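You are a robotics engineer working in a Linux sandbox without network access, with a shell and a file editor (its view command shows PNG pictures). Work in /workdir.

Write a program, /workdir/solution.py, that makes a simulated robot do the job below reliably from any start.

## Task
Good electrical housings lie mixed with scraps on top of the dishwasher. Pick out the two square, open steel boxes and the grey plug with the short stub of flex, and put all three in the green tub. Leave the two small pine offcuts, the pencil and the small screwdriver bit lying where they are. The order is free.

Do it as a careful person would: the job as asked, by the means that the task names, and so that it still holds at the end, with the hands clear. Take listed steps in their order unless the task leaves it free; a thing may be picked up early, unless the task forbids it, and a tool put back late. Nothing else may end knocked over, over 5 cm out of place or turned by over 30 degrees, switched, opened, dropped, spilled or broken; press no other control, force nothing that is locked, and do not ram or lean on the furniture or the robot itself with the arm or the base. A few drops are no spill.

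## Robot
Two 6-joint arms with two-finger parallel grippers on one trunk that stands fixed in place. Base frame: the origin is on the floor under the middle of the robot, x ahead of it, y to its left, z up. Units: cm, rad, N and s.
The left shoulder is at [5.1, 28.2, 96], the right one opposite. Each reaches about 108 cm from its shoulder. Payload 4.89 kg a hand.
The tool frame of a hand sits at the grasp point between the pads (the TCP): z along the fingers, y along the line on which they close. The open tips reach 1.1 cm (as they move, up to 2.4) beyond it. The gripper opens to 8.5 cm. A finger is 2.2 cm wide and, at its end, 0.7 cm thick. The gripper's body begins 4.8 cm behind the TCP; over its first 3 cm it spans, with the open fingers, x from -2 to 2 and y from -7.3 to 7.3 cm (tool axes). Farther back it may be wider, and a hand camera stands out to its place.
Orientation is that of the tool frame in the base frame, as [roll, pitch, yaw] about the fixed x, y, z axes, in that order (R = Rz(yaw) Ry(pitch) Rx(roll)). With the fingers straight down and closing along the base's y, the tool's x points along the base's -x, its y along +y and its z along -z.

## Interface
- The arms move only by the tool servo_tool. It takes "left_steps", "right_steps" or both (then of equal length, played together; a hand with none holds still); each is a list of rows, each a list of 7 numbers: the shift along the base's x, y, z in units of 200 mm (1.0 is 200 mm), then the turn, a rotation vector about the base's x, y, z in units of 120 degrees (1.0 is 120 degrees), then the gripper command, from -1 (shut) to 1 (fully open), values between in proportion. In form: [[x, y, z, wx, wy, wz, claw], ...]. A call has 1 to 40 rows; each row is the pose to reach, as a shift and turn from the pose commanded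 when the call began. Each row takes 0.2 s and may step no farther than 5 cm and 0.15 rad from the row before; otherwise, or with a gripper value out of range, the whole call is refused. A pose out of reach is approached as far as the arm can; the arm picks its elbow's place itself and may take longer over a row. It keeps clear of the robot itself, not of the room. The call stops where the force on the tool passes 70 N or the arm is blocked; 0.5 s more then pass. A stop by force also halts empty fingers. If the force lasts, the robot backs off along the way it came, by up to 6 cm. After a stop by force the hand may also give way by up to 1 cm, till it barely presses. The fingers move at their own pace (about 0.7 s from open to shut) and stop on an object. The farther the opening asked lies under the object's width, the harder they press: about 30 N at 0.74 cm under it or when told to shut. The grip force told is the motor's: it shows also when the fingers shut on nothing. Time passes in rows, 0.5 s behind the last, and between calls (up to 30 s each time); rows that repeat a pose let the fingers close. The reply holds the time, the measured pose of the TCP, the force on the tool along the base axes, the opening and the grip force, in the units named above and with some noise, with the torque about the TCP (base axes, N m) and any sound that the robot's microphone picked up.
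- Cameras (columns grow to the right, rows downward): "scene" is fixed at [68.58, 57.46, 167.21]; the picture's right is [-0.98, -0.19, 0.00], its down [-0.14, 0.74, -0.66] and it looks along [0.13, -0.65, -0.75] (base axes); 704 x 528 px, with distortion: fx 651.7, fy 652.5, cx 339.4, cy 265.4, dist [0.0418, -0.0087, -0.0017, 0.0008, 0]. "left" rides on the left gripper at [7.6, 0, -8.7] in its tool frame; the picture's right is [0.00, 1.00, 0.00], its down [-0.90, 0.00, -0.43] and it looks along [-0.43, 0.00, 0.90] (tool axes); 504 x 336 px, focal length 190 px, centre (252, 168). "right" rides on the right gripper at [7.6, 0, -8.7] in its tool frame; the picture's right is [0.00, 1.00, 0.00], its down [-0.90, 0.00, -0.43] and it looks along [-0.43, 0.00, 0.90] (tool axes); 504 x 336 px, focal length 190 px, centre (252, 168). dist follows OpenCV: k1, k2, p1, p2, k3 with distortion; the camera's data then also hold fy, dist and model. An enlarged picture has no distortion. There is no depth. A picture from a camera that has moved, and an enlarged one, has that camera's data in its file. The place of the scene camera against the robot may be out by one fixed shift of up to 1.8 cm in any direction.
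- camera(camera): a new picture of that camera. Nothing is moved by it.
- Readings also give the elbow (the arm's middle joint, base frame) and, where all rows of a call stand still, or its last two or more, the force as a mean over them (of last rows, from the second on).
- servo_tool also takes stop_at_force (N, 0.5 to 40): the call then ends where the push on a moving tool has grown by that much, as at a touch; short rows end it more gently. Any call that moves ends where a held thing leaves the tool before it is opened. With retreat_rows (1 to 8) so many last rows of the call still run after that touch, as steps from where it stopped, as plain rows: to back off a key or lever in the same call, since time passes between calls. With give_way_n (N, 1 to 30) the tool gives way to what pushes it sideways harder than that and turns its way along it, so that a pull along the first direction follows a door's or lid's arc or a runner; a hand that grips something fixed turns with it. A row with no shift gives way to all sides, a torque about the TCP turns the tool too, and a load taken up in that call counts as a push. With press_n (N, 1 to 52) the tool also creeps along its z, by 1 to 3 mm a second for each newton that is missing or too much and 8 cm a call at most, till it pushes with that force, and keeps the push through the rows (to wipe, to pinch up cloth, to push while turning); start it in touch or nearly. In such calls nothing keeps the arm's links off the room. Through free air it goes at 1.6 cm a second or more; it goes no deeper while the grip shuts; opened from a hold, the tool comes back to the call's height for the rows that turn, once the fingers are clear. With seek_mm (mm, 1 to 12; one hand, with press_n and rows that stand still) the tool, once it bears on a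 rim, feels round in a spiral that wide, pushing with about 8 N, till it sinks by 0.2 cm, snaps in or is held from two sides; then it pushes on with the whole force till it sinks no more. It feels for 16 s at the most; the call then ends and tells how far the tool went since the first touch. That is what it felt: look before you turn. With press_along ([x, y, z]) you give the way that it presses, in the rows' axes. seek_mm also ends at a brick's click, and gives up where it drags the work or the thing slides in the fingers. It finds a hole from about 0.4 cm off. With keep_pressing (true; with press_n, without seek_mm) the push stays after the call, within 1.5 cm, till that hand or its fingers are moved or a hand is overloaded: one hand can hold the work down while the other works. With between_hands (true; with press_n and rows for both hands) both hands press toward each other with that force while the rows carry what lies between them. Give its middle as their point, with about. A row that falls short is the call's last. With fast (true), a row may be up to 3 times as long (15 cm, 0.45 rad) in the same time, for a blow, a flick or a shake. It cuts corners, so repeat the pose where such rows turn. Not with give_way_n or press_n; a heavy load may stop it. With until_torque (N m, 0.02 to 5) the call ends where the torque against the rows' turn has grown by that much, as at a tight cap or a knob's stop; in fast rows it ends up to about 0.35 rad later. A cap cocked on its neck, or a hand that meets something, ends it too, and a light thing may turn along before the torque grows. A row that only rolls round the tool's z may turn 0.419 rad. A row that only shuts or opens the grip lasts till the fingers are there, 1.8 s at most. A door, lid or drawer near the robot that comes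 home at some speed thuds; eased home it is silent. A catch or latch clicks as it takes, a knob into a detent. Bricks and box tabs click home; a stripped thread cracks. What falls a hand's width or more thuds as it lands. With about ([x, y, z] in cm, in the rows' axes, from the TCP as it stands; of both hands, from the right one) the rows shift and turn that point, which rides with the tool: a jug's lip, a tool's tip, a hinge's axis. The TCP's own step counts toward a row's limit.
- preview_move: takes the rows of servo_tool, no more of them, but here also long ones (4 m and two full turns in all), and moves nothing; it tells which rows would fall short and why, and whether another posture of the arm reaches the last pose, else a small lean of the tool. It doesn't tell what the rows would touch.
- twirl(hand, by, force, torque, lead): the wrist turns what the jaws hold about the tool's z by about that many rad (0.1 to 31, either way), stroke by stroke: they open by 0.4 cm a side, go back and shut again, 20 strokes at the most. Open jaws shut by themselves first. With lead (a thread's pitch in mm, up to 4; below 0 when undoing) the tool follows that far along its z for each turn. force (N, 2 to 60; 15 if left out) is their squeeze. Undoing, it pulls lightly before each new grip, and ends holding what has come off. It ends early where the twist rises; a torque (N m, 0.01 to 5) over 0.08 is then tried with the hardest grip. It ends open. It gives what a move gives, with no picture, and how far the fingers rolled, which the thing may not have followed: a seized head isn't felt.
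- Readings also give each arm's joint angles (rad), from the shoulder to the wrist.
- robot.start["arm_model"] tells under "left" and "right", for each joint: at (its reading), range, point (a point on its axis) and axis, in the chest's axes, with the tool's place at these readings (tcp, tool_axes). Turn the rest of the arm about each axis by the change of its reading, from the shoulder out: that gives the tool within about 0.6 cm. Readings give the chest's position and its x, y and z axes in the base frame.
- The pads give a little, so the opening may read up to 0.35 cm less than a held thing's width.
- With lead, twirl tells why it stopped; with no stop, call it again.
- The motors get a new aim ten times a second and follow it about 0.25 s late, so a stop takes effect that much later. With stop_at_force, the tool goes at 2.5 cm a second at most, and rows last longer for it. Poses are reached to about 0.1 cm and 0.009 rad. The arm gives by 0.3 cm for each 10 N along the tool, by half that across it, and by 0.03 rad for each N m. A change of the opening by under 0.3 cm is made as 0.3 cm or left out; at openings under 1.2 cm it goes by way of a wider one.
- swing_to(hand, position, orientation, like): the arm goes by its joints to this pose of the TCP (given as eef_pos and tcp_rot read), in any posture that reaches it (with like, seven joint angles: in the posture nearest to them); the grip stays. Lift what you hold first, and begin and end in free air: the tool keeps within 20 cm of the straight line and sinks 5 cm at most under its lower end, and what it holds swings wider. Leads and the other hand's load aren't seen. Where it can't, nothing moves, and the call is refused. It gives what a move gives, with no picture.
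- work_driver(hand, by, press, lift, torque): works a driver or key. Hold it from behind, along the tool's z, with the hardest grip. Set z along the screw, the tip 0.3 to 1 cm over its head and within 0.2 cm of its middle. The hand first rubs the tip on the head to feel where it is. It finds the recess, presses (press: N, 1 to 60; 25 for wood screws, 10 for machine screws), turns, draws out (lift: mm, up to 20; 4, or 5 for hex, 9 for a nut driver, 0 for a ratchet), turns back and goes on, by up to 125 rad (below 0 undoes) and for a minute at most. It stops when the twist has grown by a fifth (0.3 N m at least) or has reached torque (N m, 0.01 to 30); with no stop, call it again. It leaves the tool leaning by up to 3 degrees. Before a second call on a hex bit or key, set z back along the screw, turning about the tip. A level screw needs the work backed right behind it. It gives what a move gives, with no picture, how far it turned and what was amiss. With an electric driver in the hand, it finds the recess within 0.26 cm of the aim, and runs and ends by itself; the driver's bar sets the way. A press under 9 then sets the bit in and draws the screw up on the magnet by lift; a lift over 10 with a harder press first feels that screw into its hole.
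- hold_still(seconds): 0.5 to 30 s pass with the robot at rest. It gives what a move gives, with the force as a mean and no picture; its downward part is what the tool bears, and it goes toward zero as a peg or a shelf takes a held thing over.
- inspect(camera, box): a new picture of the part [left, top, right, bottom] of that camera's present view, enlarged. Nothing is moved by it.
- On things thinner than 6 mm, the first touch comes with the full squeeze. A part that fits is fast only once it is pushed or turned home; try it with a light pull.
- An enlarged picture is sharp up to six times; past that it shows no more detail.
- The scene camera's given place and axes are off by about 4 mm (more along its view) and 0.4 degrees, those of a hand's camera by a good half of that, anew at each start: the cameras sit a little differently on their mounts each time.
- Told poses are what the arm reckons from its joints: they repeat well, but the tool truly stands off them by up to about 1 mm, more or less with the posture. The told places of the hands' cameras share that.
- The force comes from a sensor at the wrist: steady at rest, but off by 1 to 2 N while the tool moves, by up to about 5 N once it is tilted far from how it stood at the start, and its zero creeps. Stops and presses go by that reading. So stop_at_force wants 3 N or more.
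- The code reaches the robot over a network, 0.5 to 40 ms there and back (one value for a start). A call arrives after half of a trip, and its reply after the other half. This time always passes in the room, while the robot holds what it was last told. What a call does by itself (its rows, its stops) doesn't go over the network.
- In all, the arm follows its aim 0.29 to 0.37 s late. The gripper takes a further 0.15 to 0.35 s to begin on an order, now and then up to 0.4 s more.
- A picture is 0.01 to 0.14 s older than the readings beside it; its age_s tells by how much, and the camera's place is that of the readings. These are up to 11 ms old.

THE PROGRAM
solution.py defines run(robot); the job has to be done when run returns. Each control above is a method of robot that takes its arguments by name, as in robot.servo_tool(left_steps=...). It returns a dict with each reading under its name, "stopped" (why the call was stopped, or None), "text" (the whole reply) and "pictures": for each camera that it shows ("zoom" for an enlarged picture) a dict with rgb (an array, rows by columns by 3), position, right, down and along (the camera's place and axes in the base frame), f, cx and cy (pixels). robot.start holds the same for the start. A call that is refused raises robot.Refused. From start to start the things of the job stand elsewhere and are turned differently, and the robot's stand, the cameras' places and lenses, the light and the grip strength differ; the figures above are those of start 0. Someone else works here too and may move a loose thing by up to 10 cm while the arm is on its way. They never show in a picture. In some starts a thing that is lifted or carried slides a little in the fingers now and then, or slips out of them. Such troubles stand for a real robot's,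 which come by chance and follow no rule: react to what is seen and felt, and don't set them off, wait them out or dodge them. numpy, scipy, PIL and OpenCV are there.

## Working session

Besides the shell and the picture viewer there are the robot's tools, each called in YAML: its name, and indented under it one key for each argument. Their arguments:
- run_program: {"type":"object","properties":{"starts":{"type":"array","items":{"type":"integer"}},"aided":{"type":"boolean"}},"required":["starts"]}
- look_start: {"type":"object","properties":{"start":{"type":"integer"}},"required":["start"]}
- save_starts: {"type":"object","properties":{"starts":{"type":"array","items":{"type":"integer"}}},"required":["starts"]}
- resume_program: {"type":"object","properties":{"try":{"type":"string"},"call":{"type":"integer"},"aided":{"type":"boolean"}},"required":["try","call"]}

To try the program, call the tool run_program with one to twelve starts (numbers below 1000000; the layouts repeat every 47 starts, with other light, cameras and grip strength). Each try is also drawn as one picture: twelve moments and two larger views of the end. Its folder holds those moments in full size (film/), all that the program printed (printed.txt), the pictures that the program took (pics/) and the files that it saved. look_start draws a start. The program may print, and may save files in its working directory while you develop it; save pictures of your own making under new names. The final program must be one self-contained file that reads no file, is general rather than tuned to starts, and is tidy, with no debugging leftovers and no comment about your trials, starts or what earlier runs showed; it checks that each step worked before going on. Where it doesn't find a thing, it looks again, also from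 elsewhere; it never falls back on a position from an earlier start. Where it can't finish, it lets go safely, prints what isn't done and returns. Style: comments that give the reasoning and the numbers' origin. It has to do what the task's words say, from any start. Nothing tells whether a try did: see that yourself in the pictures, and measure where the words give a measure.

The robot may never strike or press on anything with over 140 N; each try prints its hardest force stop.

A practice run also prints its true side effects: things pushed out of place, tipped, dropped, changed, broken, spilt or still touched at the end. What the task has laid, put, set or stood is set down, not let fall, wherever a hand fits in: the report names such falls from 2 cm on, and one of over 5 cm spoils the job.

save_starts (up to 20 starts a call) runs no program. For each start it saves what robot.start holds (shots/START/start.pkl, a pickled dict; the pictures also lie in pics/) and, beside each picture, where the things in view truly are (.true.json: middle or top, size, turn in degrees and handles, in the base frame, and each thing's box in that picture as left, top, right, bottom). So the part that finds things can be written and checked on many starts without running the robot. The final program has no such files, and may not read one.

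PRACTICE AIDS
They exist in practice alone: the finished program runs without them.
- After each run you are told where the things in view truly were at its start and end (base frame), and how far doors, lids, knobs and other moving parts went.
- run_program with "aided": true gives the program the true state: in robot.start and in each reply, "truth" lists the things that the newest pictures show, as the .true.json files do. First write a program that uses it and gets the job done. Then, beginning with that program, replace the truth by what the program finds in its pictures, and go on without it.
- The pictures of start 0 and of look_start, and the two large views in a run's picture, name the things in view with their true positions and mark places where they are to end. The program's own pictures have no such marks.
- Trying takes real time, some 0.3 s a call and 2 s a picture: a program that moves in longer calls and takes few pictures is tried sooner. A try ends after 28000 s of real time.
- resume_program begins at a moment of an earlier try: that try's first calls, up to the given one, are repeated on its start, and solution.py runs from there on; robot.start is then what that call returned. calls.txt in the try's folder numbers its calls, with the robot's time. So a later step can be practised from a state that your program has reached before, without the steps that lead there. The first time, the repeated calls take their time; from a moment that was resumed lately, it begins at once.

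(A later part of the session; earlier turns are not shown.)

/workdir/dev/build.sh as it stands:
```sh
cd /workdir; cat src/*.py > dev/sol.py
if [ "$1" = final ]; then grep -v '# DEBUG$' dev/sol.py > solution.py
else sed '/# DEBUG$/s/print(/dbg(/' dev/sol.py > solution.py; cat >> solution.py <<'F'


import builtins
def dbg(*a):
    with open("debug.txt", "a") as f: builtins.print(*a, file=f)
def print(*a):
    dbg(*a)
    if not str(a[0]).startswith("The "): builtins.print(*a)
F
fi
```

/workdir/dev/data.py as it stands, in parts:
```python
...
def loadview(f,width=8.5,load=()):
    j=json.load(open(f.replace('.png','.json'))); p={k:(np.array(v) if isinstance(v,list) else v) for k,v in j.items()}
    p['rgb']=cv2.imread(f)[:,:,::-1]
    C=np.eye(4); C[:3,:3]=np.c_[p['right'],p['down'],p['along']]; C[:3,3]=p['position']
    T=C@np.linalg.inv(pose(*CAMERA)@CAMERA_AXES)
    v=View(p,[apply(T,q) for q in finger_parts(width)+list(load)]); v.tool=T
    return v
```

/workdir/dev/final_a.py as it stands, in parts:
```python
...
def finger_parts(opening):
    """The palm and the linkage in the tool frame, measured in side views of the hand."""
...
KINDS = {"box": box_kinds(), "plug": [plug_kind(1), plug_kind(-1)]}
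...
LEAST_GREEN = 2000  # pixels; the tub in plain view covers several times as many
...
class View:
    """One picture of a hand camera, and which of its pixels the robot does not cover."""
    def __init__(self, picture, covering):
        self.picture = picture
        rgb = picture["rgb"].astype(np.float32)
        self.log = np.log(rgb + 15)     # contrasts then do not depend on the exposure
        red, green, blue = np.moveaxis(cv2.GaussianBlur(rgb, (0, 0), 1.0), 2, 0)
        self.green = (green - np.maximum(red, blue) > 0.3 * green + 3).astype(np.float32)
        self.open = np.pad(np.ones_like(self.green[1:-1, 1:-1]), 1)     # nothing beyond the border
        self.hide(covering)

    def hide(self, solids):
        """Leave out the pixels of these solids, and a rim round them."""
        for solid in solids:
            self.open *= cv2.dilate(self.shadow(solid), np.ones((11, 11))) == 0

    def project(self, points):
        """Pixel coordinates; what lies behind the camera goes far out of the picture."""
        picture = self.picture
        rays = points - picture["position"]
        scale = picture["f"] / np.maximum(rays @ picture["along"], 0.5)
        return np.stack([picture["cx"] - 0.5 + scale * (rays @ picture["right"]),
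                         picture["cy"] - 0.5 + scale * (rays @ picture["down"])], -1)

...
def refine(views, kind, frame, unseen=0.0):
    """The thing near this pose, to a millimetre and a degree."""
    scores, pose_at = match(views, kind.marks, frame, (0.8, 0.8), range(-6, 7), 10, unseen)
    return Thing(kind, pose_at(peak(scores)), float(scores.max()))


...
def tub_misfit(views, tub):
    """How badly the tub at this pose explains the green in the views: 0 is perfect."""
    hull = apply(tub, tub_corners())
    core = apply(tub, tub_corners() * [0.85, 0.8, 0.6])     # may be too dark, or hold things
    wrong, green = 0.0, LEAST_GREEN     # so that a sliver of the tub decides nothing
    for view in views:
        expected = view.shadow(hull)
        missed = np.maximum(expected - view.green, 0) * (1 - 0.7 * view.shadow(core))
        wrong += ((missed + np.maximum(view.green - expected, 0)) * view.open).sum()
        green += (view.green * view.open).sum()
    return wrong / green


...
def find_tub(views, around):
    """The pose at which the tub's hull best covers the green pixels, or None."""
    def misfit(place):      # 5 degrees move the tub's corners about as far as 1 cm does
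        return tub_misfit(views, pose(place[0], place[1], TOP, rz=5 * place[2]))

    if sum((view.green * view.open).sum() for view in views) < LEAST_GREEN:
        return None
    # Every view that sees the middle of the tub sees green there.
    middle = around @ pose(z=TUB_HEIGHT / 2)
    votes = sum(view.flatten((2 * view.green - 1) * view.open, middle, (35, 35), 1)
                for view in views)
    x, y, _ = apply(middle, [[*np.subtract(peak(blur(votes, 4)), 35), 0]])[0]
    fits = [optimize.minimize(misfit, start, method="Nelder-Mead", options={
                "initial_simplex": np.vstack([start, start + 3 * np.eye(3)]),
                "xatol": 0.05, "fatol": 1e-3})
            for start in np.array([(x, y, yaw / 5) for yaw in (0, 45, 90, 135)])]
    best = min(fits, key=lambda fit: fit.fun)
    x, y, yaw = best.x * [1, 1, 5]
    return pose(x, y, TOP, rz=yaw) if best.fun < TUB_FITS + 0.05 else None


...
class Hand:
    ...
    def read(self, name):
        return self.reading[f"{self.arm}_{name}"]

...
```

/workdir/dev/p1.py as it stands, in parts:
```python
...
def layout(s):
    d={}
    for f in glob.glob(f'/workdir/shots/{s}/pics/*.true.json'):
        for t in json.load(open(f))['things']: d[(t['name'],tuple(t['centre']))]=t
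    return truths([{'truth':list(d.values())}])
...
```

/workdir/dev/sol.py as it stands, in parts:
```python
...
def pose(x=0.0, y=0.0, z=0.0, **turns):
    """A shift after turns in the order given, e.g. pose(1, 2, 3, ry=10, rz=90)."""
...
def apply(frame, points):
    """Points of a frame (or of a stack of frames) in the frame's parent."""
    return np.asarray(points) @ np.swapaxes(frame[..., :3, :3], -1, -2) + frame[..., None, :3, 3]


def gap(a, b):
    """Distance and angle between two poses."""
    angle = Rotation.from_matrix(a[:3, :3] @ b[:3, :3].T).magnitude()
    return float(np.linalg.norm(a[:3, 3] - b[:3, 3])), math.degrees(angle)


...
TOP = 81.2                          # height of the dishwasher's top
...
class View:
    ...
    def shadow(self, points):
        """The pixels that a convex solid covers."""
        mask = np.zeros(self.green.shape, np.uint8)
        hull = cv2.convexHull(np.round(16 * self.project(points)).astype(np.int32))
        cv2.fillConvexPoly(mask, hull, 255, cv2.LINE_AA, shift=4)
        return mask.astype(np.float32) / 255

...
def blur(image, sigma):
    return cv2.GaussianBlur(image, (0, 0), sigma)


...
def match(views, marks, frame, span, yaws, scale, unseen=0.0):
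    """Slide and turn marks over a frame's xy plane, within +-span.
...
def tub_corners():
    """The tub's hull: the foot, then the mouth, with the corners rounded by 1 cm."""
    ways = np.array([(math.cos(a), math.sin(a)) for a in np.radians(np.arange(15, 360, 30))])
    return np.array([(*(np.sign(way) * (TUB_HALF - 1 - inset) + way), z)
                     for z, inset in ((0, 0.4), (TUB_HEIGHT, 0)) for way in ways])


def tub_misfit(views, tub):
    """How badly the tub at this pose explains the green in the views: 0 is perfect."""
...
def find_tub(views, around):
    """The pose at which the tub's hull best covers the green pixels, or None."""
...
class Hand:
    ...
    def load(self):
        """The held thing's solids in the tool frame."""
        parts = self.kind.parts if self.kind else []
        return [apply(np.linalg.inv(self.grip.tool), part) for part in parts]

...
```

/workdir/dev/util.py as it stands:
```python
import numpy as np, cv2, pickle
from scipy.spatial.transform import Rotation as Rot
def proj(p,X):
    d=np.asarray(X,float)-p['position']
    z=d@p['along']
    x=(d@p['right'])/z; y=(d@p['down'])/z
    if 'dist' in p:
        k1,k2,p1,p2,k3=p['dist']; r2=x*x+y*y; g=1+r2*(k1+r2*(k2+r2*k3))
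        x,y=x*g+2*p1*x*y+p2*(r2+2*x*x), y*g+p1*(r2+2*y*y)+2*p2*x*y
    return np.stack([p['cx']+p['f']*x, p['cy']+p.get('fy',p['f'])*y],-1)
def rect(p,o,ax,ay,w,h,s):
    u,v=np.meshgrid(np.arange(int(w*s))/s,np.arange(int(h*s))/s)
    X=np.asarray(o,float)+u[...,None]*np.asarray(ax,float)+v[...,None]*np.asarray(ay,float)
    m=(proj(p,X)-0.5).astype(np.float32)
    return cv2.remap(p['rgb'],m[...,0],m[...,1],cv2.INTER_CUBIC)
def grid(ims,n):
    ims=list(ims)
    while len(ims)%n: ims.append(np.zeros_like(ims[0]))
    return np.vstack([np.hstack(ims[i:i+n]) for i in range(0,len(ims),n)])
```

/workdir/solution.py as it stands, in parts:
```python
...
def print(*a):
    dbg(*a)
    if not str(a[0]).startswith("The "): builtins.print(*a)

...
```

```bash
cd /workdir; for s in 58 55 51; do ls runs/032_start$s/pics | grep png | tr '\n' ' ' | cut -c1-700; echo; done; cat dev/q10.py; sed -n 1,40p dev/p1.py; cat runs/032_start55/pics/$(ls runs/032_start55/pics | grep zoom.json | sed -n 6p)
```

```text
000_left.png 000_right.png 000_scene.png 004_zoom.png 006_zoom.png 010_zoom.png 012_zoom.png 017_zoom.png 019_zoom.png 025_right.png 030_zoom.png 032_zoom.png 036_zoom.png 039_zoom.png 043_zoom.png 046_zoom.png 048_zoom.png 052_zoom.png 054_zoom.png 058_zoom.png 061_zoom.png 063_zoom.png 067_zoom.png 069_zoom.png 072_zoom.png 076_left.png 087_zoom.png 092_right.png 097_right.png 098_right.png 106_zoom.png 109_zoom.png 111_zoom.png 113_zoom.png 116_zoom.png 119_zoom.png 123_zoom.png 125_zoom.png 127_zoom.png 131_zoom.png 133_zoom.png 137_zoom.png 139_zoom.png 141_zoom.png 145_zoom.png 147_zoom.png 151_zoom.png 155_right.png 159_right.png 160_right.png 168_zoom.png 170_zoom.png 172_zoom.png 17

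000_left.png 000_right.png 000_scene.png 003_zoom.png 006_zoom.png 010_zoom.png 012_zoom.png 015_zoom.png 018_zoom.png 023_left.png 028_zoom.png 030_zoom.png 034_zoom.png 036_zoom.png 040_zoom.png 045_left.png 049_left.png 050_left.png 062_zoom.png 065_zoom.png 069_zoom.png 071_zoom.png 075_zoom.png 077_zoom.png 081_zoom.png 086_zoom.png 088_zoom.png 092_zoom.png 094_zoom.png 097_zoom.png 100_zoom.png 102_zoom.png 106_zoom.png 108_zoom.png 111_zoom.png 118_zoom.png 120_zoom.png 123_zoom.png 125_zoom.png 129_zoom.png 133_right.png 143_zoom.png 147_left.png 152_left.png 153_left.png 161_zoom.png 164_zoom.png 169_zoom.png 171_zoom.png 174_zoom.png 176_zoom.png 179_zoom.png 182_zoom.png 184_zoom

000_left.png 000_right.png 000_scene.png 003_zoom.png 006_zoom.png 010_zoom.png 012_zoom.png 015_zoom.png 019_zoom.png 024_left.png 029_left.png 030_left.png 042_zoom.png 048_zoom.png 053_right.png 065_zoom.png 070_left.png 075_left.png 076_left.png 085_zoom.png 089_zoom.png 091_zoom.png 096_left.png 102_zoom.png 104_zoom.png 108_zoom.png 110_zoom.png 113_zoom.png 117_left.png 122_left.png 123_left.png 131_zoom.png 133_zoom.png 135_zoom.png 139_zoom.png 141_zoom.png 144_zoom.png 146_zoom.png 149_zoom.png 151_zoom.png 153_zoom.png 156_zoom.png 158_zoom.png 162_zoom.png 164_zoom.png 167_zoom.png 169_zoom.png 171_zoom.png 174_zoom.png 176_zoom.png 180_zoom.png 182_zoom.png 184_zoom.png 187_zoom

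from p1 import *
for d in [x for a in sys.argv[1:] for x in sorted(glob.glob('../runs/'+a))]:
    S=[v for v in (loadview(f) for f in sorted(glob.glob(d+'/pics/*_zoom.png'))) if abs(v.picture['f']-285)<.5]
    bay=None
    for i in range(0,len(S)-3,4):
        V=S[i:i+4]; t0=time.time()
        if bay is None: bay=find_bay(V)
        tub=find_tub(V,bay@pose(*BAY_MIDDLE))
        J=Job.__new__(Job); J.bay,J.tub,J.things,J.missing=bay,tub,[],list(WANTED); J.hands=[type('H',(),{'arm':'left'})]
        print(d[8:],i//4,end=''); J.note_things(V,bay@pose(*BAY_MIDDLE),BAY_HALF,LIKELY)
        print('     ->',[t.kind.name[0]+str(KINDS[t.kind.name].index(t.kind)) for t in J.things],f'{time.time()-t0:.0f}s',flush=True)
from data import *
import json
def layout(s):
    d={}
    for f in glob.glob(f'/workdir/shots/{s}/pics/*.true.json'):
        for t in json.load(open(f))['things']: d[(t['name'],tuple(t['centre']))]=t
    return truths([{'truth':list(d.values())}])
def desc(tool,grip,tub,kind):
    T=np.linalg.inv(tub)@tool@np.linalg.inv(grip.tool); c=apply(T,[kind.parts[0].mean(0)])[0]
    sp,tw,_=posture('left',tool)
    return f'xy {c[0]:+.1f},{c[1]:+.1f} h {c[2]-.4-kind.parts[0][:,2].mean():.1f} tilt {np.degrees(np.arccos(T[2,2])):.0f} yaw {np.degrees(np.arctan2(T[1,0],T[0,0])):.0f} lean {np.degrees(np.arccos(-tool[2,2])):.0f} tw {tw:.0f}',T
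if __name__=='__main__':
  for s in map(int,sys.argv[1:]):
    tr=layout(s); tub=tr['tub'][0]; sol=tub_solids(tub)+(furniture(tr['bay'][0]) if tr['bay'] else [])
    print(s,np.round(tub[:2,3]),f'r {np.linalg.norm(tub[:2,3]-BASE["left"]):.0f} yaw {np.degrees(np.arctan2(tub[1,0],tub[0,0])):.0f}',len(tr['bay']))
    for name,keep in (('box',7.8),('box',0),('plug',0)):
        k=KINDS[name][0]; res=[]
        t0=time.time()
        for g in [g for g in k.grips if g.cost==0][:2]:
            tool=lowest_release('left',k,g,tub,Room(sol,.6),keep); c=apply(tool@np.linalg.inv(g.tool),[k.parts[0].mean(0)])[0,2]-83.35; res.append((c,tool,g))
        c,tool,g=min(res,key=lambda r:r[0]); d,T=desc(tool,g,tub,k)
        print('   ',name,' '.join(f'{r[0]:.1f}' for r in res),d,f'{(time.time()-t0)/2:.1f}s',flush=True)
        m=apply(T,[k.parts[0].mean(0)])[0]
        sol=sol+[apply(tub@pose(m[0],m[1],.4,rz=np.degrees(np.arctan2(T[1,0],T[0,0]))),k.parts[0])]
{"position": [73.95, 2.38, 104.46], "right": [-0.1035, 0.9946, 0.0037], "down": [0.8995, 0.0919, 0.4272], "along": [0.4245, 0.0476, -0.9042], "f": 339.2, "cx": 205.5, "cy": 212.7, "age_s": 0.029}
```

```bash
cd /workdir/dev; python - <<'F'
from p1 import *
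from util import grid
ims=[]
for run,ns,tub in (('58',(43,58,109),pose(93.1,-.8,TOP,rz=-3)),('55',(65,81,97),pose(95.2,16.4,TOP)),('51',(131,133,135),pose(104.3,17,TOP,rz=174))):
    for n in ns:
        f=f'/workdir/runs/032_start{run}/pics/{n:03d}_zoom.png'; v=loadview(f); im=cv2.imread(f)
        for m,c in ((v.shadow(apply(tub,tub_corners()))>.5,(0,0,255)),(v.green>.5,(0,255,255)),(v.open<.5,(255,0,0))):
            cs,_=cv2.findContours(m.astype(np.uint8),cv2.RETR_LIST,cv2.CHAIN_APPROX_SIMPLE); cv2.drawContours(im,cs,-1,c,1)
        cv2.putText(im,f'{run}/{n} {tub_misfit([v],tub):.2f}',(4,16),0,.6,(255,255,255),2); ims.append(im)
cv2.imwrite('v.png',grid(ims,3))
F
cat data.py | head -40
```

```text
import sys,glob,pickle,time; sys.path.insert(0,'/workdir/dev')
from sol import *
def mkview(l):
    h=l['cam']; st=l['state']; T=np.eye(4); T[:3,3]=st[h+'_eef_pos']; T[:3,:3]=Rotation.from_euler('xyz',st[h+'_tcp_rot']).as_matrix()
    return View(l['pic'],[apply(T,p) for p in finger_parts(st[h+'_width'])])
def truths(L):
    d={}
    for l in L:
        for t in l['truth']: d[(t['name'],tuple(t['centre']))]=t
    out={'box':[],'plug':[],'tub':[],'bay':[]}
    for t in d.values():
        c=t['centre']
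        if 'back box' in t['name']: out['box'].append(pose(c[0],c[1],TOP,rz=t['yaw']))
        if 'plug' in t['name']: out['plug'].append(pose(c[0],c[1],TOP,rz=t['yaw'])@pose(-.95,3.55))
        if 'green tub' in t['name']: out['tub'].append(pose(c[0],c[1],TOP,rz=t['yaw']))
        if 'dial' in t['name']: out['bay'].append(pose(c[0]+10,c[1]-4.6,TOP))
    return out
def err(T,Ts,sym):
    if T is None: return 'NONE'
    t=min(Ts,key=lambda t:gap(t,T)[0]); d=T[:2,3]-t[:2,3]
    a=np.degrees(np.arctan2(T[1,0],T[0,0])-np.arctan2(t[1,0],t[0,0])); a=(a+sym/2)%sym-sym/2
    return f'{d[0]:+.1f},{d[1]:+.1f},{a:+.0f}'
import json
def loadview(f,width=8.5,load=()):
    j=json.load(open(f.replace('.png','.json'))); p={k:(np.array(v) if isinstance(v,list) else v) for k,v in j.items()}
    p['rgb']=cv2.imread(f)[:,:,::-1]
    C=np.eye(4); C[:3,:3]=np.c_[p['right'],p['down'],p['along']]; C[:3,3]=p['position']
    T=C@np.linalg.inv(pose(*CAMERA)@CAMERA_AXES)
    v=View(p,[apply(T,q) for q in finger_parts(width)+list(load)]); v.tool=T
    return v
```

View /workdir/dev/v.png

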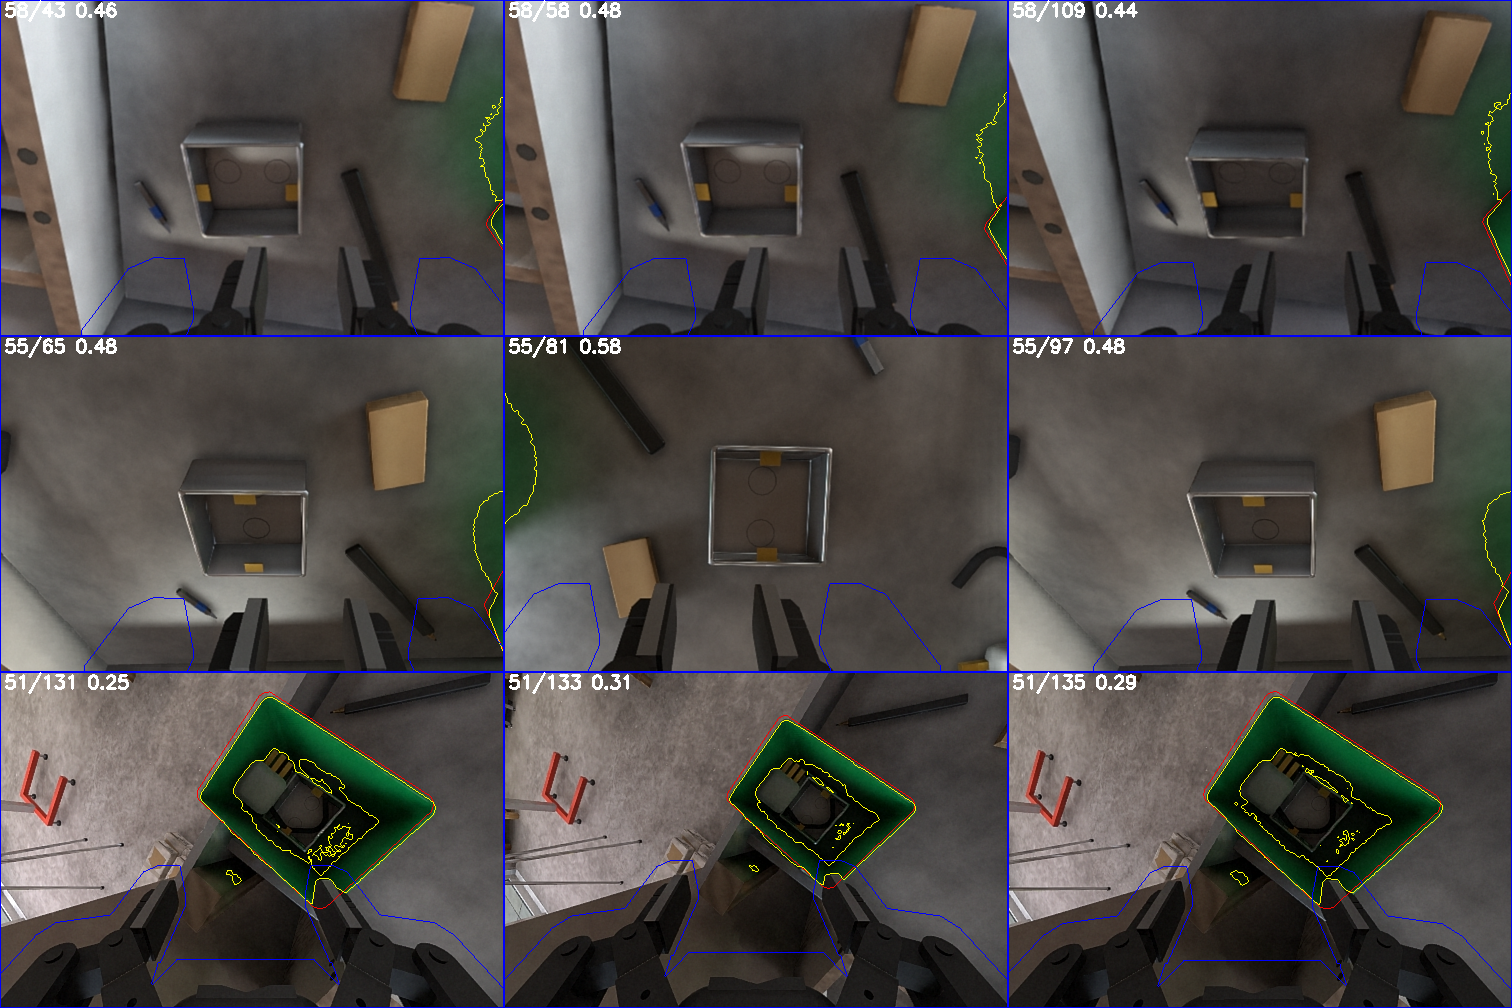

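```bash
cd /workdir/dev; export OMP_NUM_THREADS=1; cat > t1.py <<'F'
# collect, per run, the tub's pose from first and last survey; keep runs in which it stayed
from p1 import *
out={}
runs=[d for p in ('017','020','022','023','024','032') for d in sorted(glob.glob(f'../runs/{p}_*'))]
for d in runs[int(sys.argv[1])::2]:
    fs=sorted(glob.glob(d+'/pics/*_zoom.png'),key=lambda f:int(f.split('/')[-1].split('_')[0]))
    S=[f for f in fs if abs(json.load(open(f[:-3]+'json'))['f']-285)<.5]
    a,b=(find_tub([loadview(f) for f in q],pose(92,0,TOP)) for q in (S[:4],S[-4:]))
    if a is not None and b is not None and gap(a,b)[0]<.8: out[d]=a
    print(d,d in out,flush=True)
pickle.dump(out,open(f'tubs{sys.argv[1]}.pkl','wb'))
F
python t1.py 0 > /tmp/t0 & python t1.py 1 > /tmp/t1; wait; cat /tmp/t0 /tmp/t1 | grep -c True; cat > t2.py <<'F'
from p1 import *
T={**pickle.load(open('tubs0.pkl','rb')),**pickle.load(open('tubs1.pkl','rb'))}
for d,tub in sorted(T.items()):
    ins,outs=[],[]
    for f in sorted(glob.glob(d+'/pics/*_zoom.png'))[:40]:
        v=loadview(f); r,g,b=np.moveaxis(blur(v.picture['rgb'].astype(np.float32),1.),2,0); s=(g-np.maximum(r,b)-3)/np.maximum(g,1)
        m=(v.shadow(apply(tub,tub_corners()))>.5).astype(np.uint8); k=np.ones((25,25))
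        ins.append(s[(cv2.erode(m,k)>0)&(s>.3)]); outs.append(s[(cv2.dilate(m,k)==0)&(s>.3)])
    i,o=np.concatenate(ins),np.concatenate(outs+[[0]])
    print(d[8:],'in',np.round(np.percentile(i,[5,25,50,75]),2),'out',len(o),np.round(np.percentile(o,[50,90,99]),2))
F
python t2.py; python - <<'F'
from p1 import *
for n in (131,133,135):
    v=loadview(f'/workdir/runs/032_start51/pics/{n}_zoom.png'); tub=pose(104.3,17,TOP,rz=174); t=find_tub([v],tub); print(n,None if t is None else (np.round(t[:2,3],1),tub_misfit([v],t)))
F
```

```text
39
017_start0 in [0.38 0.47 0.49 0.55] out 542 [0.36 0.4  0.41]
017_start10 in [0.34 0.42 0.46 0.54] out 71 [0.31 0.34 0.35]
017_start13 in [0.39 0.45 0.47 0.53] out 1 [0. 0. 0.]
017_start14 in [0.36 0.42 0.44 0.52] out 1 [0. 0. 0.]
017_start17 in [0.37 0.46 0.5  0.59] out 2222 [0.33 0.37 0.42]
017_start19 in [0.42 0.49 0.51 0.58] out 5003 [0.34 0.36 0.38]
017_start7 in [0.38 0.49 0.51 0.6 ] out 4856 [0.36 0.39 0.39]
017_start9 in [0.39 0.46 0.49 0.56] out 4131 [0.31 0.34 0.36]
020_start48 in [0.37 0.44 0.47 0.54] out 24 [0.33 0.35 0.36]
020_start52 in [0.39 0.45 0.48 0.56] out 167 [0.31 0.33 0.38]
020_start58 in [0.37 0.43 0.47 0.55] out 420 [0.33 0.36 0.37]
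022_start49 in [0.39 0.45 0.49 0.6 ] out 1366 [0.33 0.39 0.44]
022_start51 in [0.35 0.45 0.48 0.58] out 2609 [0.35 0.45 0.55]
022_start53 in [0.37 0.46 0.5  0.6 ] out 7026 [0.36 0.44 0.51]
022_start55 in [0.39 0.49 0.53 0.62] out 6547 [0.33 0.38 0.48]
022_start57 in [0.4  0.48 0.52 0.6 ] out 3560 [0.33 0.37 0.39]
022_start60 in [0.42 0.48 0.51 0.58] out 66 [0.33 0.4  0.41]
023_start49 in [0.37 0.43 0.47 0.56] out 2032 [0.33 0.38 0.43]
023_start53 in [0.39 0.46 0.49 0.6 ] out 4596 [0.36 0.46 0.51]
023_start57 in [0.41 0.47 0.5  0.58] out 638 [0.31 0.35 0.38]
023_start61 in [0.41 0.47 0.5  0.58] out 49 [0.32 0.35 0.37]
023_start62 in [0.38 0.47 0.49 0.58] out 489 [0.33 0.37 0.4 ]
023_start98 in [0.35 0.43 0.47 0.55] out 404 [0.31 0.33 0.34]
024_start20 in [0.37 0.46 0.49 0.6 ] out 4417 [0.32 0.39 0.44]
024_start22 in [0.43 0.5  0.52 0.59] out 2459 [0.34 0.41 0.53]
024_start23 in [0.4  0.49 0.51 0.6 ] out 26 [0.31 0.32 0.33]
024_start24 in [0.39 0.5  0.52 0.61] out 4026 [0.38 0.49 0.55]
024_start26 in [0.41 0.47 0.52 0.6 ] out 1 [0. 0. 0.]
024_start27 in [0.39 0.46 0.49 0.57] out 106 [0.34 0.42 0.43]
032_start20 in [0.36 0.47 0.5  0.59] out 2882 [0.32 0.36 0.4 ]
032_start28 in [0.42 0.5  0.52 0.57] out 1070 [0.34 0.37 0.4 ]
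032_start51 in [0.34 0.44 0.48 0.55] out 3224 [0.36 0.45 0.56]
032_start52 in [0.38 0.45 0.47 0.55] out 25 [0.33 0.34 0.34]
032_start55 in [0.41 0.5  0.54 0.63] out 15372 [0.35 0.39 0.44]
032_start58 in [0.39 0.44 0.48 0.58] out 11887 [0.33 0.37 0.43]
032_start60 in [0.4  0.48 0.5  0.55] out 1 [0. 0. 0.]
032_start63 in [0.36 0.44 0.47 0.57] out 223 [0.32 0.35 0.37]
032_start66 in [0.39 0.46 0.48 0.54] out 3041 [0.32 0.34 0.39]
032_start75 in [0.39 0.47 0.5  0.6 ] out 3820 [0.32 0.36 0.44]
131 None
133 None
135 None
```

```bash
cd /workdir; python - <<'F'
def edit(p, pairs):
    s=open(p).read()
    for a,b in pairs:
        assert s.count(a)==1,a
        s=s.replace(a,b)
    open(p,'w').write(s)
edit('src/c_vision.py',[
('''        self.green = (green - np.maximum(red, blue) > 0.3 * green + 3).astype(np.float32)
''','''        # The tub is green by 0.4 to 0.6, less in deep shade; its sheen on the steel by up to 0.4.
        saturation = (green - np.maximum(red, blue) - 3) / np.maximum(green, 1)
        self.green, self.vivid = (np.float32(saturation > least) for least in (0.3, 0.42))
        self.in_green = np.float32(ndimage.binary_fill_holes(self.green))   # with its contents
'''),
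('''    wrong, green = 0.0, LEAST_GREEN     # so that a sliver of the tub decides nothing
    for view in views:
        expected = view.shadow(hull)
        missed = np.maximum(expected - view.green, 0) * (1 - 0.7 * view.shadow(core))
        wrong += ((missed + np.maximum(view.green - expected, 0)) * view.open).sum()
        green += (view.green * view.open).sum()
    return wrong / green
''','''    wrong, whole = 0.0, 2 * LEAST_GREEN     # so that a sliver of the tub decides nothing
    for view in views:
        expected = view.shadow(hull)
        missed = np.maximum(expected - view.in_green, 0) * (1 - 0.7 * view.shadow(core))
        wrong += ((missed + np.maximum(view.vivid - expected, 0)) * view.open).sum()
        whole += (view.in_green * view.open).sum()
    return wrong / whole
'''),
("(2 * view.green - 1) * view.open","(2 * view.in_green - 1) * view.open"),
])
F
bash dev/build.sh; cp dev/final_a.py solution.py; cd dev; export OMP_NUM_THREADS=1; cat > t3.py <<'F'
from p1 import *
import final_a as old
T={**pickle.load(open('tubs0.pkl','rb')),**pickle.load(open('tubs1.pkl','rb'))}
sh=list(itertools.product((-.7,0,.7),repeat=2)); rng=np.random.default_rng(0); R=[]
for d,tub in sorted(T.items())[int(sys.argv[1])::2]:
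    H=pickle.load(open(d+'/held.pkl','rb')) if glob.glob(d+'/held.pkl') else []
    fs=sorted([f for f in glob.glob(d+'/pics/*.png') if '000_' not in f and 'scene' not in f],key=lambda f:int(f.split('/')[-1].split('_')[0])); h=None
    for f in fs:
        v=loadview(f); p=v.picture; z=p['position'][2]
        if 'zoom' in f:
            if abs(p['f']-285)<.5: continue
            kind='close' if z<108 else 'tub'
            if kind=='close': v.hide([apply(v.tool,q) for w in (2.8,7.2) for q in finger_parts(w)])
        else:
            m=[x for x in H if np.linalg.norm(x['picture']['position']-p['position'])<.05]
            if m: h=m[0]; continue
            if h is None: continue
            k=KINDS[h['name']][h['kind']]; g=k.grips[h['grip']]
            v=loadview(f,g.width,[apply(np.linalg.inv(g.tool),q) for q in k.parts]); kind='entry'
        a=rng.uniform(0,6.3); u=np.array([np.cos(a),np.sin(a)])
        r=[[min(M([v],pose(*(s*u+o))@tub) for o in sh) for s in (0,3,6)] for M in (old.tub_misfit,tub_misfit)]
        R.append((kind,f,r,float((v.shadow(apply(tub,tub_corners()))*v.open).sum())))
pickle.dump(R,open(f'mis{sys.argv[1]}.pkl','wb'))
F
python t3.py 0 & python t3.py 1; wait; cat > t4.py <<'F'
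import pickle,numpy as np
R=pickle.load(open('mis0.pkl','rb'))+pickle.load(open('mis1.pkl','rb'))
for kind in ('close','tub','entry'):
    Q=[r for r in R if r[0]==kind]; a=np.array([r[2] for r in Q]); big=np.array([r[3]>8000 for r in Q]); print(kind,len(Q),big.sum())
    for i,n in enumerate(('old','new')):
        print('  ',n,'true top',np.round(np.sort(a[:,i,0])[-8:],2),'| 3cm',np.round(np.percentile(a[big,i,1],[5,25,50]),2),'| 6cm',np.round(np.percentile(a[big,i,2],[5,25,50]),2))
    print('   worst',[Q[j][1][8:] for j in np.argsort(-a[:,1,0])[:4]])
F
python t4.py
```

```text
close 237 34
   old true top [0.56 0.57 0.58 0.58 0.6  0.7  0.72 0.76] | 3cm [0.13 0.17 0.25] | 6cm [0.24 0.31 0.47]
   new true top [0.04 0.04 0.05 0.05 0.05 0.07 0.07 0.07] | 3cm [0.06 0.1  0.14] | 6cm [0.18 0.24 0.29]
   worst ['032_start55/pics/275_zoom.png', '024_start24/pics/017_zoom.png', '032_start55/pics/262_zoom.png', '032_start55/pics/206_zoom.png']
tub 365 270
   old true top [0.29 0.29 0.29 0.29 0.3  0.3  0.32 0.33] | 3cm [0.2  0.34 0.47] | 6cm [0.4  0.66 0.84]
   new true top [0.11 0.12 0.12 0.13 0.14 0.16 0.16 0.22] | 3cm [0.1  0.22 0.27] | 6cm [0.25 0.43 0.54]
   worst ['020_start52/pics/131_zoom.png', '017_start0/pics/118_zoom.png', '017_start0/pics/097_zoom.png', '022_start57/pics/282_zoom.png']
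entry 58 56
   old true top [0.18 0.18 0.18 0.18 0.21 0.21 0.26 0.26] | 3cm [0.19 0.27 0.34] | 6cm [0.34 0.56 0.63]
   new true top [0.11 0.12 0.12 0.13 0.13 0.13 0.17 0.18] | 3cm [0.13 0.19 0.24] | 6cm [0.25 0.43 0.5 ]
   worst ['032_start52/pics/145_left.png', '032_start52/pics/146_left.png', '032_start51/pics/123_left.png', '032_start51/pics/122_left.png']
```

```bash
cd /workdir/dev; export OMP_NUM_THREADS=1; cat > t5.py <<'F'
from p1 import *
import final_a as old
R=[r for r in pickle.load(open(f'mis{sys.argv[1]}.pkl','rb')) if r[0]=='tub' and r[3]>8000]; E=[]
for r in R:
    s=int(r[1].split('start')[1].split('/')[0])%47
    if s>=20: continue
    tub=layout(s)['tub'][0]; v=loadview(r[1])
    if abs(v.picture['position'][2]-116)>7 or np.linalg.norm(v.picture['position'][:2]-tub[:2,3])>12: continue
    e=[]
    for F in (old.find_tub,find_tub):
        t=F([v],tub); e.append((np.nan,np.nan) if t is None else (gap(t,tub)[0],min(gap(t,tub)[1],180-gap(t,tub)[1])))
    E.append((r[1],e))
a=np.array([e for _,e in E]); print(len(a))
for i,n in enumerate(('old','new')): print(n,'none',np.isnan(a[:,i,0]).sum(),'cm',np.round(np.nanpercentile(a[:,i,0],[50,90,100]),2),'deg',np.round(np.nanpercentile(a[:,i,1],[50,90,100]),1))
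print([(f[8:],np.round(e,1).tolist()) for f,e in E if not e[1][0]<1])
F
python t5.py 0 > /tmp/t0 & python t5.py 1 > /tmp/t1; wait; cat /tmp/t0 /tmp/t1
cat > h1.py <<'F'
from p1 import *
from util import grid
ims=[]; rows=[]
for f in sorted(glob.glob('../runs/032_*/held.pkl')):
    for h in pickle.load(open(f,'rb')):
        k=KINDS[h['name']][h['kind']]; g=k.grips[h['grip']]
        if abs(h['width']-g.width)>.6 or h['width']<.1: continue
        v=View(h['picture'],[apply(h['tool'],q) for q in finger_parts(h['width'])])
        t=refine([v],k,h['pose'],.5)
        across=h['pose'][:3,3]-h['tool'][:3,3]; across[2]=0
        y=h['tool'][:3,1]; x=np.cross(y,[0,0,1])
        wrong=[2*-(across@y)*y,3*x,-3*x] if h['name']=='box' else [3*x,-3*x,2*x]
        w=[refine([v],k,pose(*d)@h['pose'],.5).score for d in wrong]
        print(f[12:19],h['name'],g.width,g.cost,round(t.score,2),np.round(gap(t.pose,h['pose']),1),'wrong',np.round(w,2))
        im=h['picture']['rgb'][:,:,::-1].copy()
        for m in k.marks: cv2.polylines(im,[np.round(v.project(apply(t.pose,np.c_[np.array(m.corners,float),np.full(len(m.corners),m.height)]))).astype(np.int32)],False,(0,0,255))
        cv2.putText(im,f'{t.score:.2f}',(4,20),0,.8,(0,255,255),2); ims.append((t.score,im))
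ims.sort(key=lambda a:a[0]); cv2.imwrite('v.png',grid([i for _,i in ims[:6]+ims[-3:]],3))
F
python h1.py
```

```text
79
old none 9 cm [0.28 0.55 9.22] deg [0.3 1.  1.6]
new none 0 cm [0.3  0.49 0.83] deg [0.3 1.2 1.6]
[]
120
old none 36 cm [0.26 0.46 3.54] deg [ 0.2  0.6 89.7]
new none 0 cm [0.36 0.49 3.53] deg [ 0.2  0.6 89.8]
[('022_start57/pics/251_zoom.png', [[3.5, 89.7], [3.5, 89.8]])]
start20 box 0.3 0.0 0.67 [0.8 5. ] wrong [0.33 0.49 0.3 ]
start20 box 0.3 1.5 0.68 [0.1 1. ] wrong [0.37 0.52 0.34]
start20 plug 5.0 0.0 0.63 [0.2 2. ] wrong [0.3  0.27 0.36]
start28 box 0.3 1.0 0.66 [0.1 1. ] wrong [0.41 0.5  0.31]
start28 box 0.3 0.5 0.67 [0.1 3. ] wrong [0.33 0.5  0.31]
start28 box 0.3 0.0 0.68 [0.1 1. ] wrong [0.24 0.5  0.22]
start28 plug 5.0 0.0 0.67 [0.8 3. ] wrong [0.33 0.33 0.39]
start28 plug 5.0 0.0 0.68 [0.1 2. ] wrong [0.38 0.28 0.45]
start51 box 0.3 0.0 0.69 [0.2 1. ] wrong [0.25 0.49 0.22]
start51 box 0.3 0.5 0.66 [0.2 1. ] wrong [0.33 0.49 0.3 ]
start51 box 0.3 0.0 0.64 [0.1 1. ] wrong [0.25 0.49 0.21]
start51 plug 5.0 0.5 0.57 [0.6 5. ] wrong [0.31 0.17 0.36]
start51 plug 5.0 0.5 0.6 [0.5 5. ] wrong [0.31 0.17 0.38]
start52 box 0.3 0.0 0.67 [0.6 2. ] wrong [0.28 0.49 0.35]
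start52 box 0.3 0.0 0.68 [0.4 1. ] wrong [0.25 0.49 0.22]
start52 box 0.3 0.0 0.67 [0.4 1. ] wrong [0.19 0.49 0.22]
start52 box 0.3 0.0 0.65 [0.6 1. ] wrong [0.29 0.49 0.22]
start52 plug 0.65 4.0 0.56 [0.7 6. ] wrong [0.51 0.47 0.54]
start52 plug 5.0 0.0 0.75 [0.6 3. ] wrong [0.26 0.18 0.34]
start55 box 0.3 0.0 0.67 [0.6 2. ] wrong [0.33 0.49 0.22]
start55 box 0.3 0.0 0.66 [0.4 1. ] wrong [0.34 0.49 0.26]
start55 plug 5.0 0.0 0.69 [0.4 2. ] wrong [0.31 0.25 0.55]
start55 plug 5.0 0.0 0.66 [0.5 6. ] wrong [0.3  0.17 0.34]
start58 box 0.3 0.5 0.67 [0.2 3. ] wrong [0.31 0.5  0.33]
start58 box 0.3 0.0 0.65 [0.4 2. ] wrong [0.23 0.49 0.24]
start58 plug 5.0 0.0 0.72 [0.2 0. ] wrong [0.27 0.27 0.33]
start58 box 0.3 3.0 0.53 [0.9 5. ] wrong [0.22 0.48 0.34]
start58 box 0.3 0.0 0.67 [0.5 4. ] wrong [0.26 0.49 0.22]
start60 box 0.3 0.0 0.66 [0.1 0. ] wrong [0.29 0.49 0.21]
start60 box 0.3 0.0 0.68 [0.4 4. ] wrong [0.22 0.49 0.24]
start60 box 0.3 0.0 0.67 [0.1 1. ] wrong [0.34 0.49 0.21]
start60 plug 5.0 1.0 0.49 [0.5 6. ] wrong [0.27 0.19 0.34]
start63 box 0.3 0.0 0.67 [0. 0.] wrong [0.24 0.49 0.26]
start63 box 0.3 3.0 0.51 [0.7 5. ] wrong [0.28 0.49 0.44]
start63 box 0.3 0.0 0.69 [0.1 0. ] wrong [0.26 0.49 0.23]
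start63 plug 0.65 4.0 0.56 [0.9 6. ] wrong [0.51 0.46 0.56]
start63 plug 5.0 0.0 0.66 [0.2 2. ] wrong [0.27 0.26 0.36]
start66 box 0.3 0.0 0.66 [0.4 1. ] wrong [0.23 0.49 0.28]
start66 box 0.3 1.5 0.61 [0.3 1. ] wrong [0.37 0.5  0.29]
start66 plug 6.9 2.0 0.77 [0.1 1. ] wrong [0.25 0.26 0.42]
start66 plug 5.0 0.0 0.65 [0.3 5. ] wrong [0.36 0.26 0.38]
start66 plug 5.0 0.5 0.61 [0.5 5. ] wrong [0.29 0.17 0.36]
start66 plug 5.0 0.5 0.63 [0.5 6. ] wrong [0.29 0.17 0.35]
start75 box 0.3 1.0 0.67 [0.2 1. ] wrong [0.36 0.5  0.31]
start75 box 0.3 0.5 0.68 [0.1 0. ] wrong [0.34 0.5  0.33]
start75 box 0.3 0.0 0.68 [0.1 0. ] wrong [0.25 0.5  0.36]
start75 plug 5.0 1.5 0.36 [1. 3.] wrong [0.32 0.27 0.35]
```

View /workdir/dev/v.png

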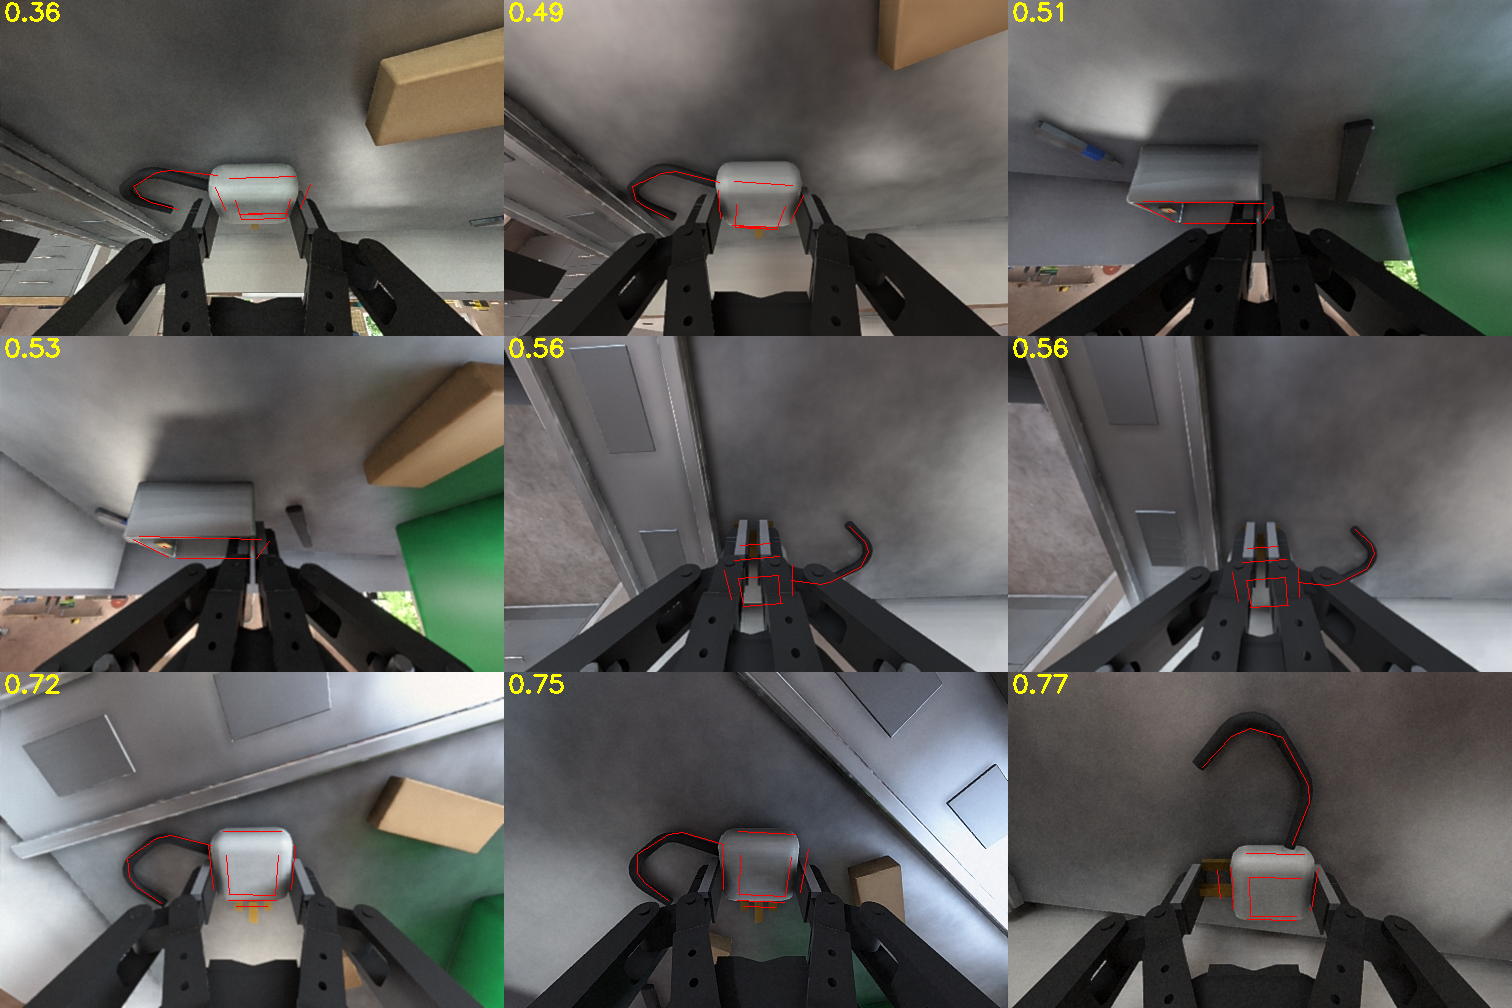

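```bash
cd /workdir/dev; export OMP_NUM_THREADS=1; cat > h2.py <<'F'
from p1 import *
def lead(v,k,frame):
    s,_=match([v],k.marks,frame,(8,8),range(-15,16,5),5,.4); return s.max()-s[34:47,34:47].max()
t0=time.time(); A=[]
for f in sorted(glob.glob('../runs/032_*/held.pkl')):
    for h in pickle.load(open(f,'rb')):
        k=KINDS[h['name']][h['kind']]; g=k.grips[h['grip']]
        if abs(h['width']-g.width)>.6 or h['width']<.1: continue
        v=View(h['picture'],[apply(h['tool'],q) for q in finger_parts(h['width'])])
        across=h['pose'][:3,3]-h['tool'][:3,3]; y=h['tool'][:3,1]; x=np.cross(y,[0,0,1]); o=2*-(across@y)*y
        wrong=[o,o+2.5*x,o-2.5*x,3*x,-3*x] if h['name']=='box' else [3*x,-3*x]
        A.append((h['name'],g.cost,[lead(v,k,pose(*d)@h['pose']) for d in [np.zeros(3)]+wrong]))
for n in ('box','plug'):
    a=np.array([r[2] for r in A if r[0]==n]); print(n,len(a),'true max',np.round(np.sort(a[:,0])[-4:],2)); print(np.round(np.percentile(a[:,1:],[0,10,50],axis=0),2))
print(time.time()-t0)
F
python h2.py
```

```text
box 29 true max [0. 0. 0. 0.]
[[0.12 0.06 0.15 0.04 0.05]
 [0.2  0.15 0.25 0.12 0.26]
 [0.25 0.18 0.4  0.17 0.31]]
plug 18 true max [0.   0.   0.   0.05]
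[[0.01 0.02]
 [0.06 0.02]
 [0.26 0.28]]
9.656439065933228
```

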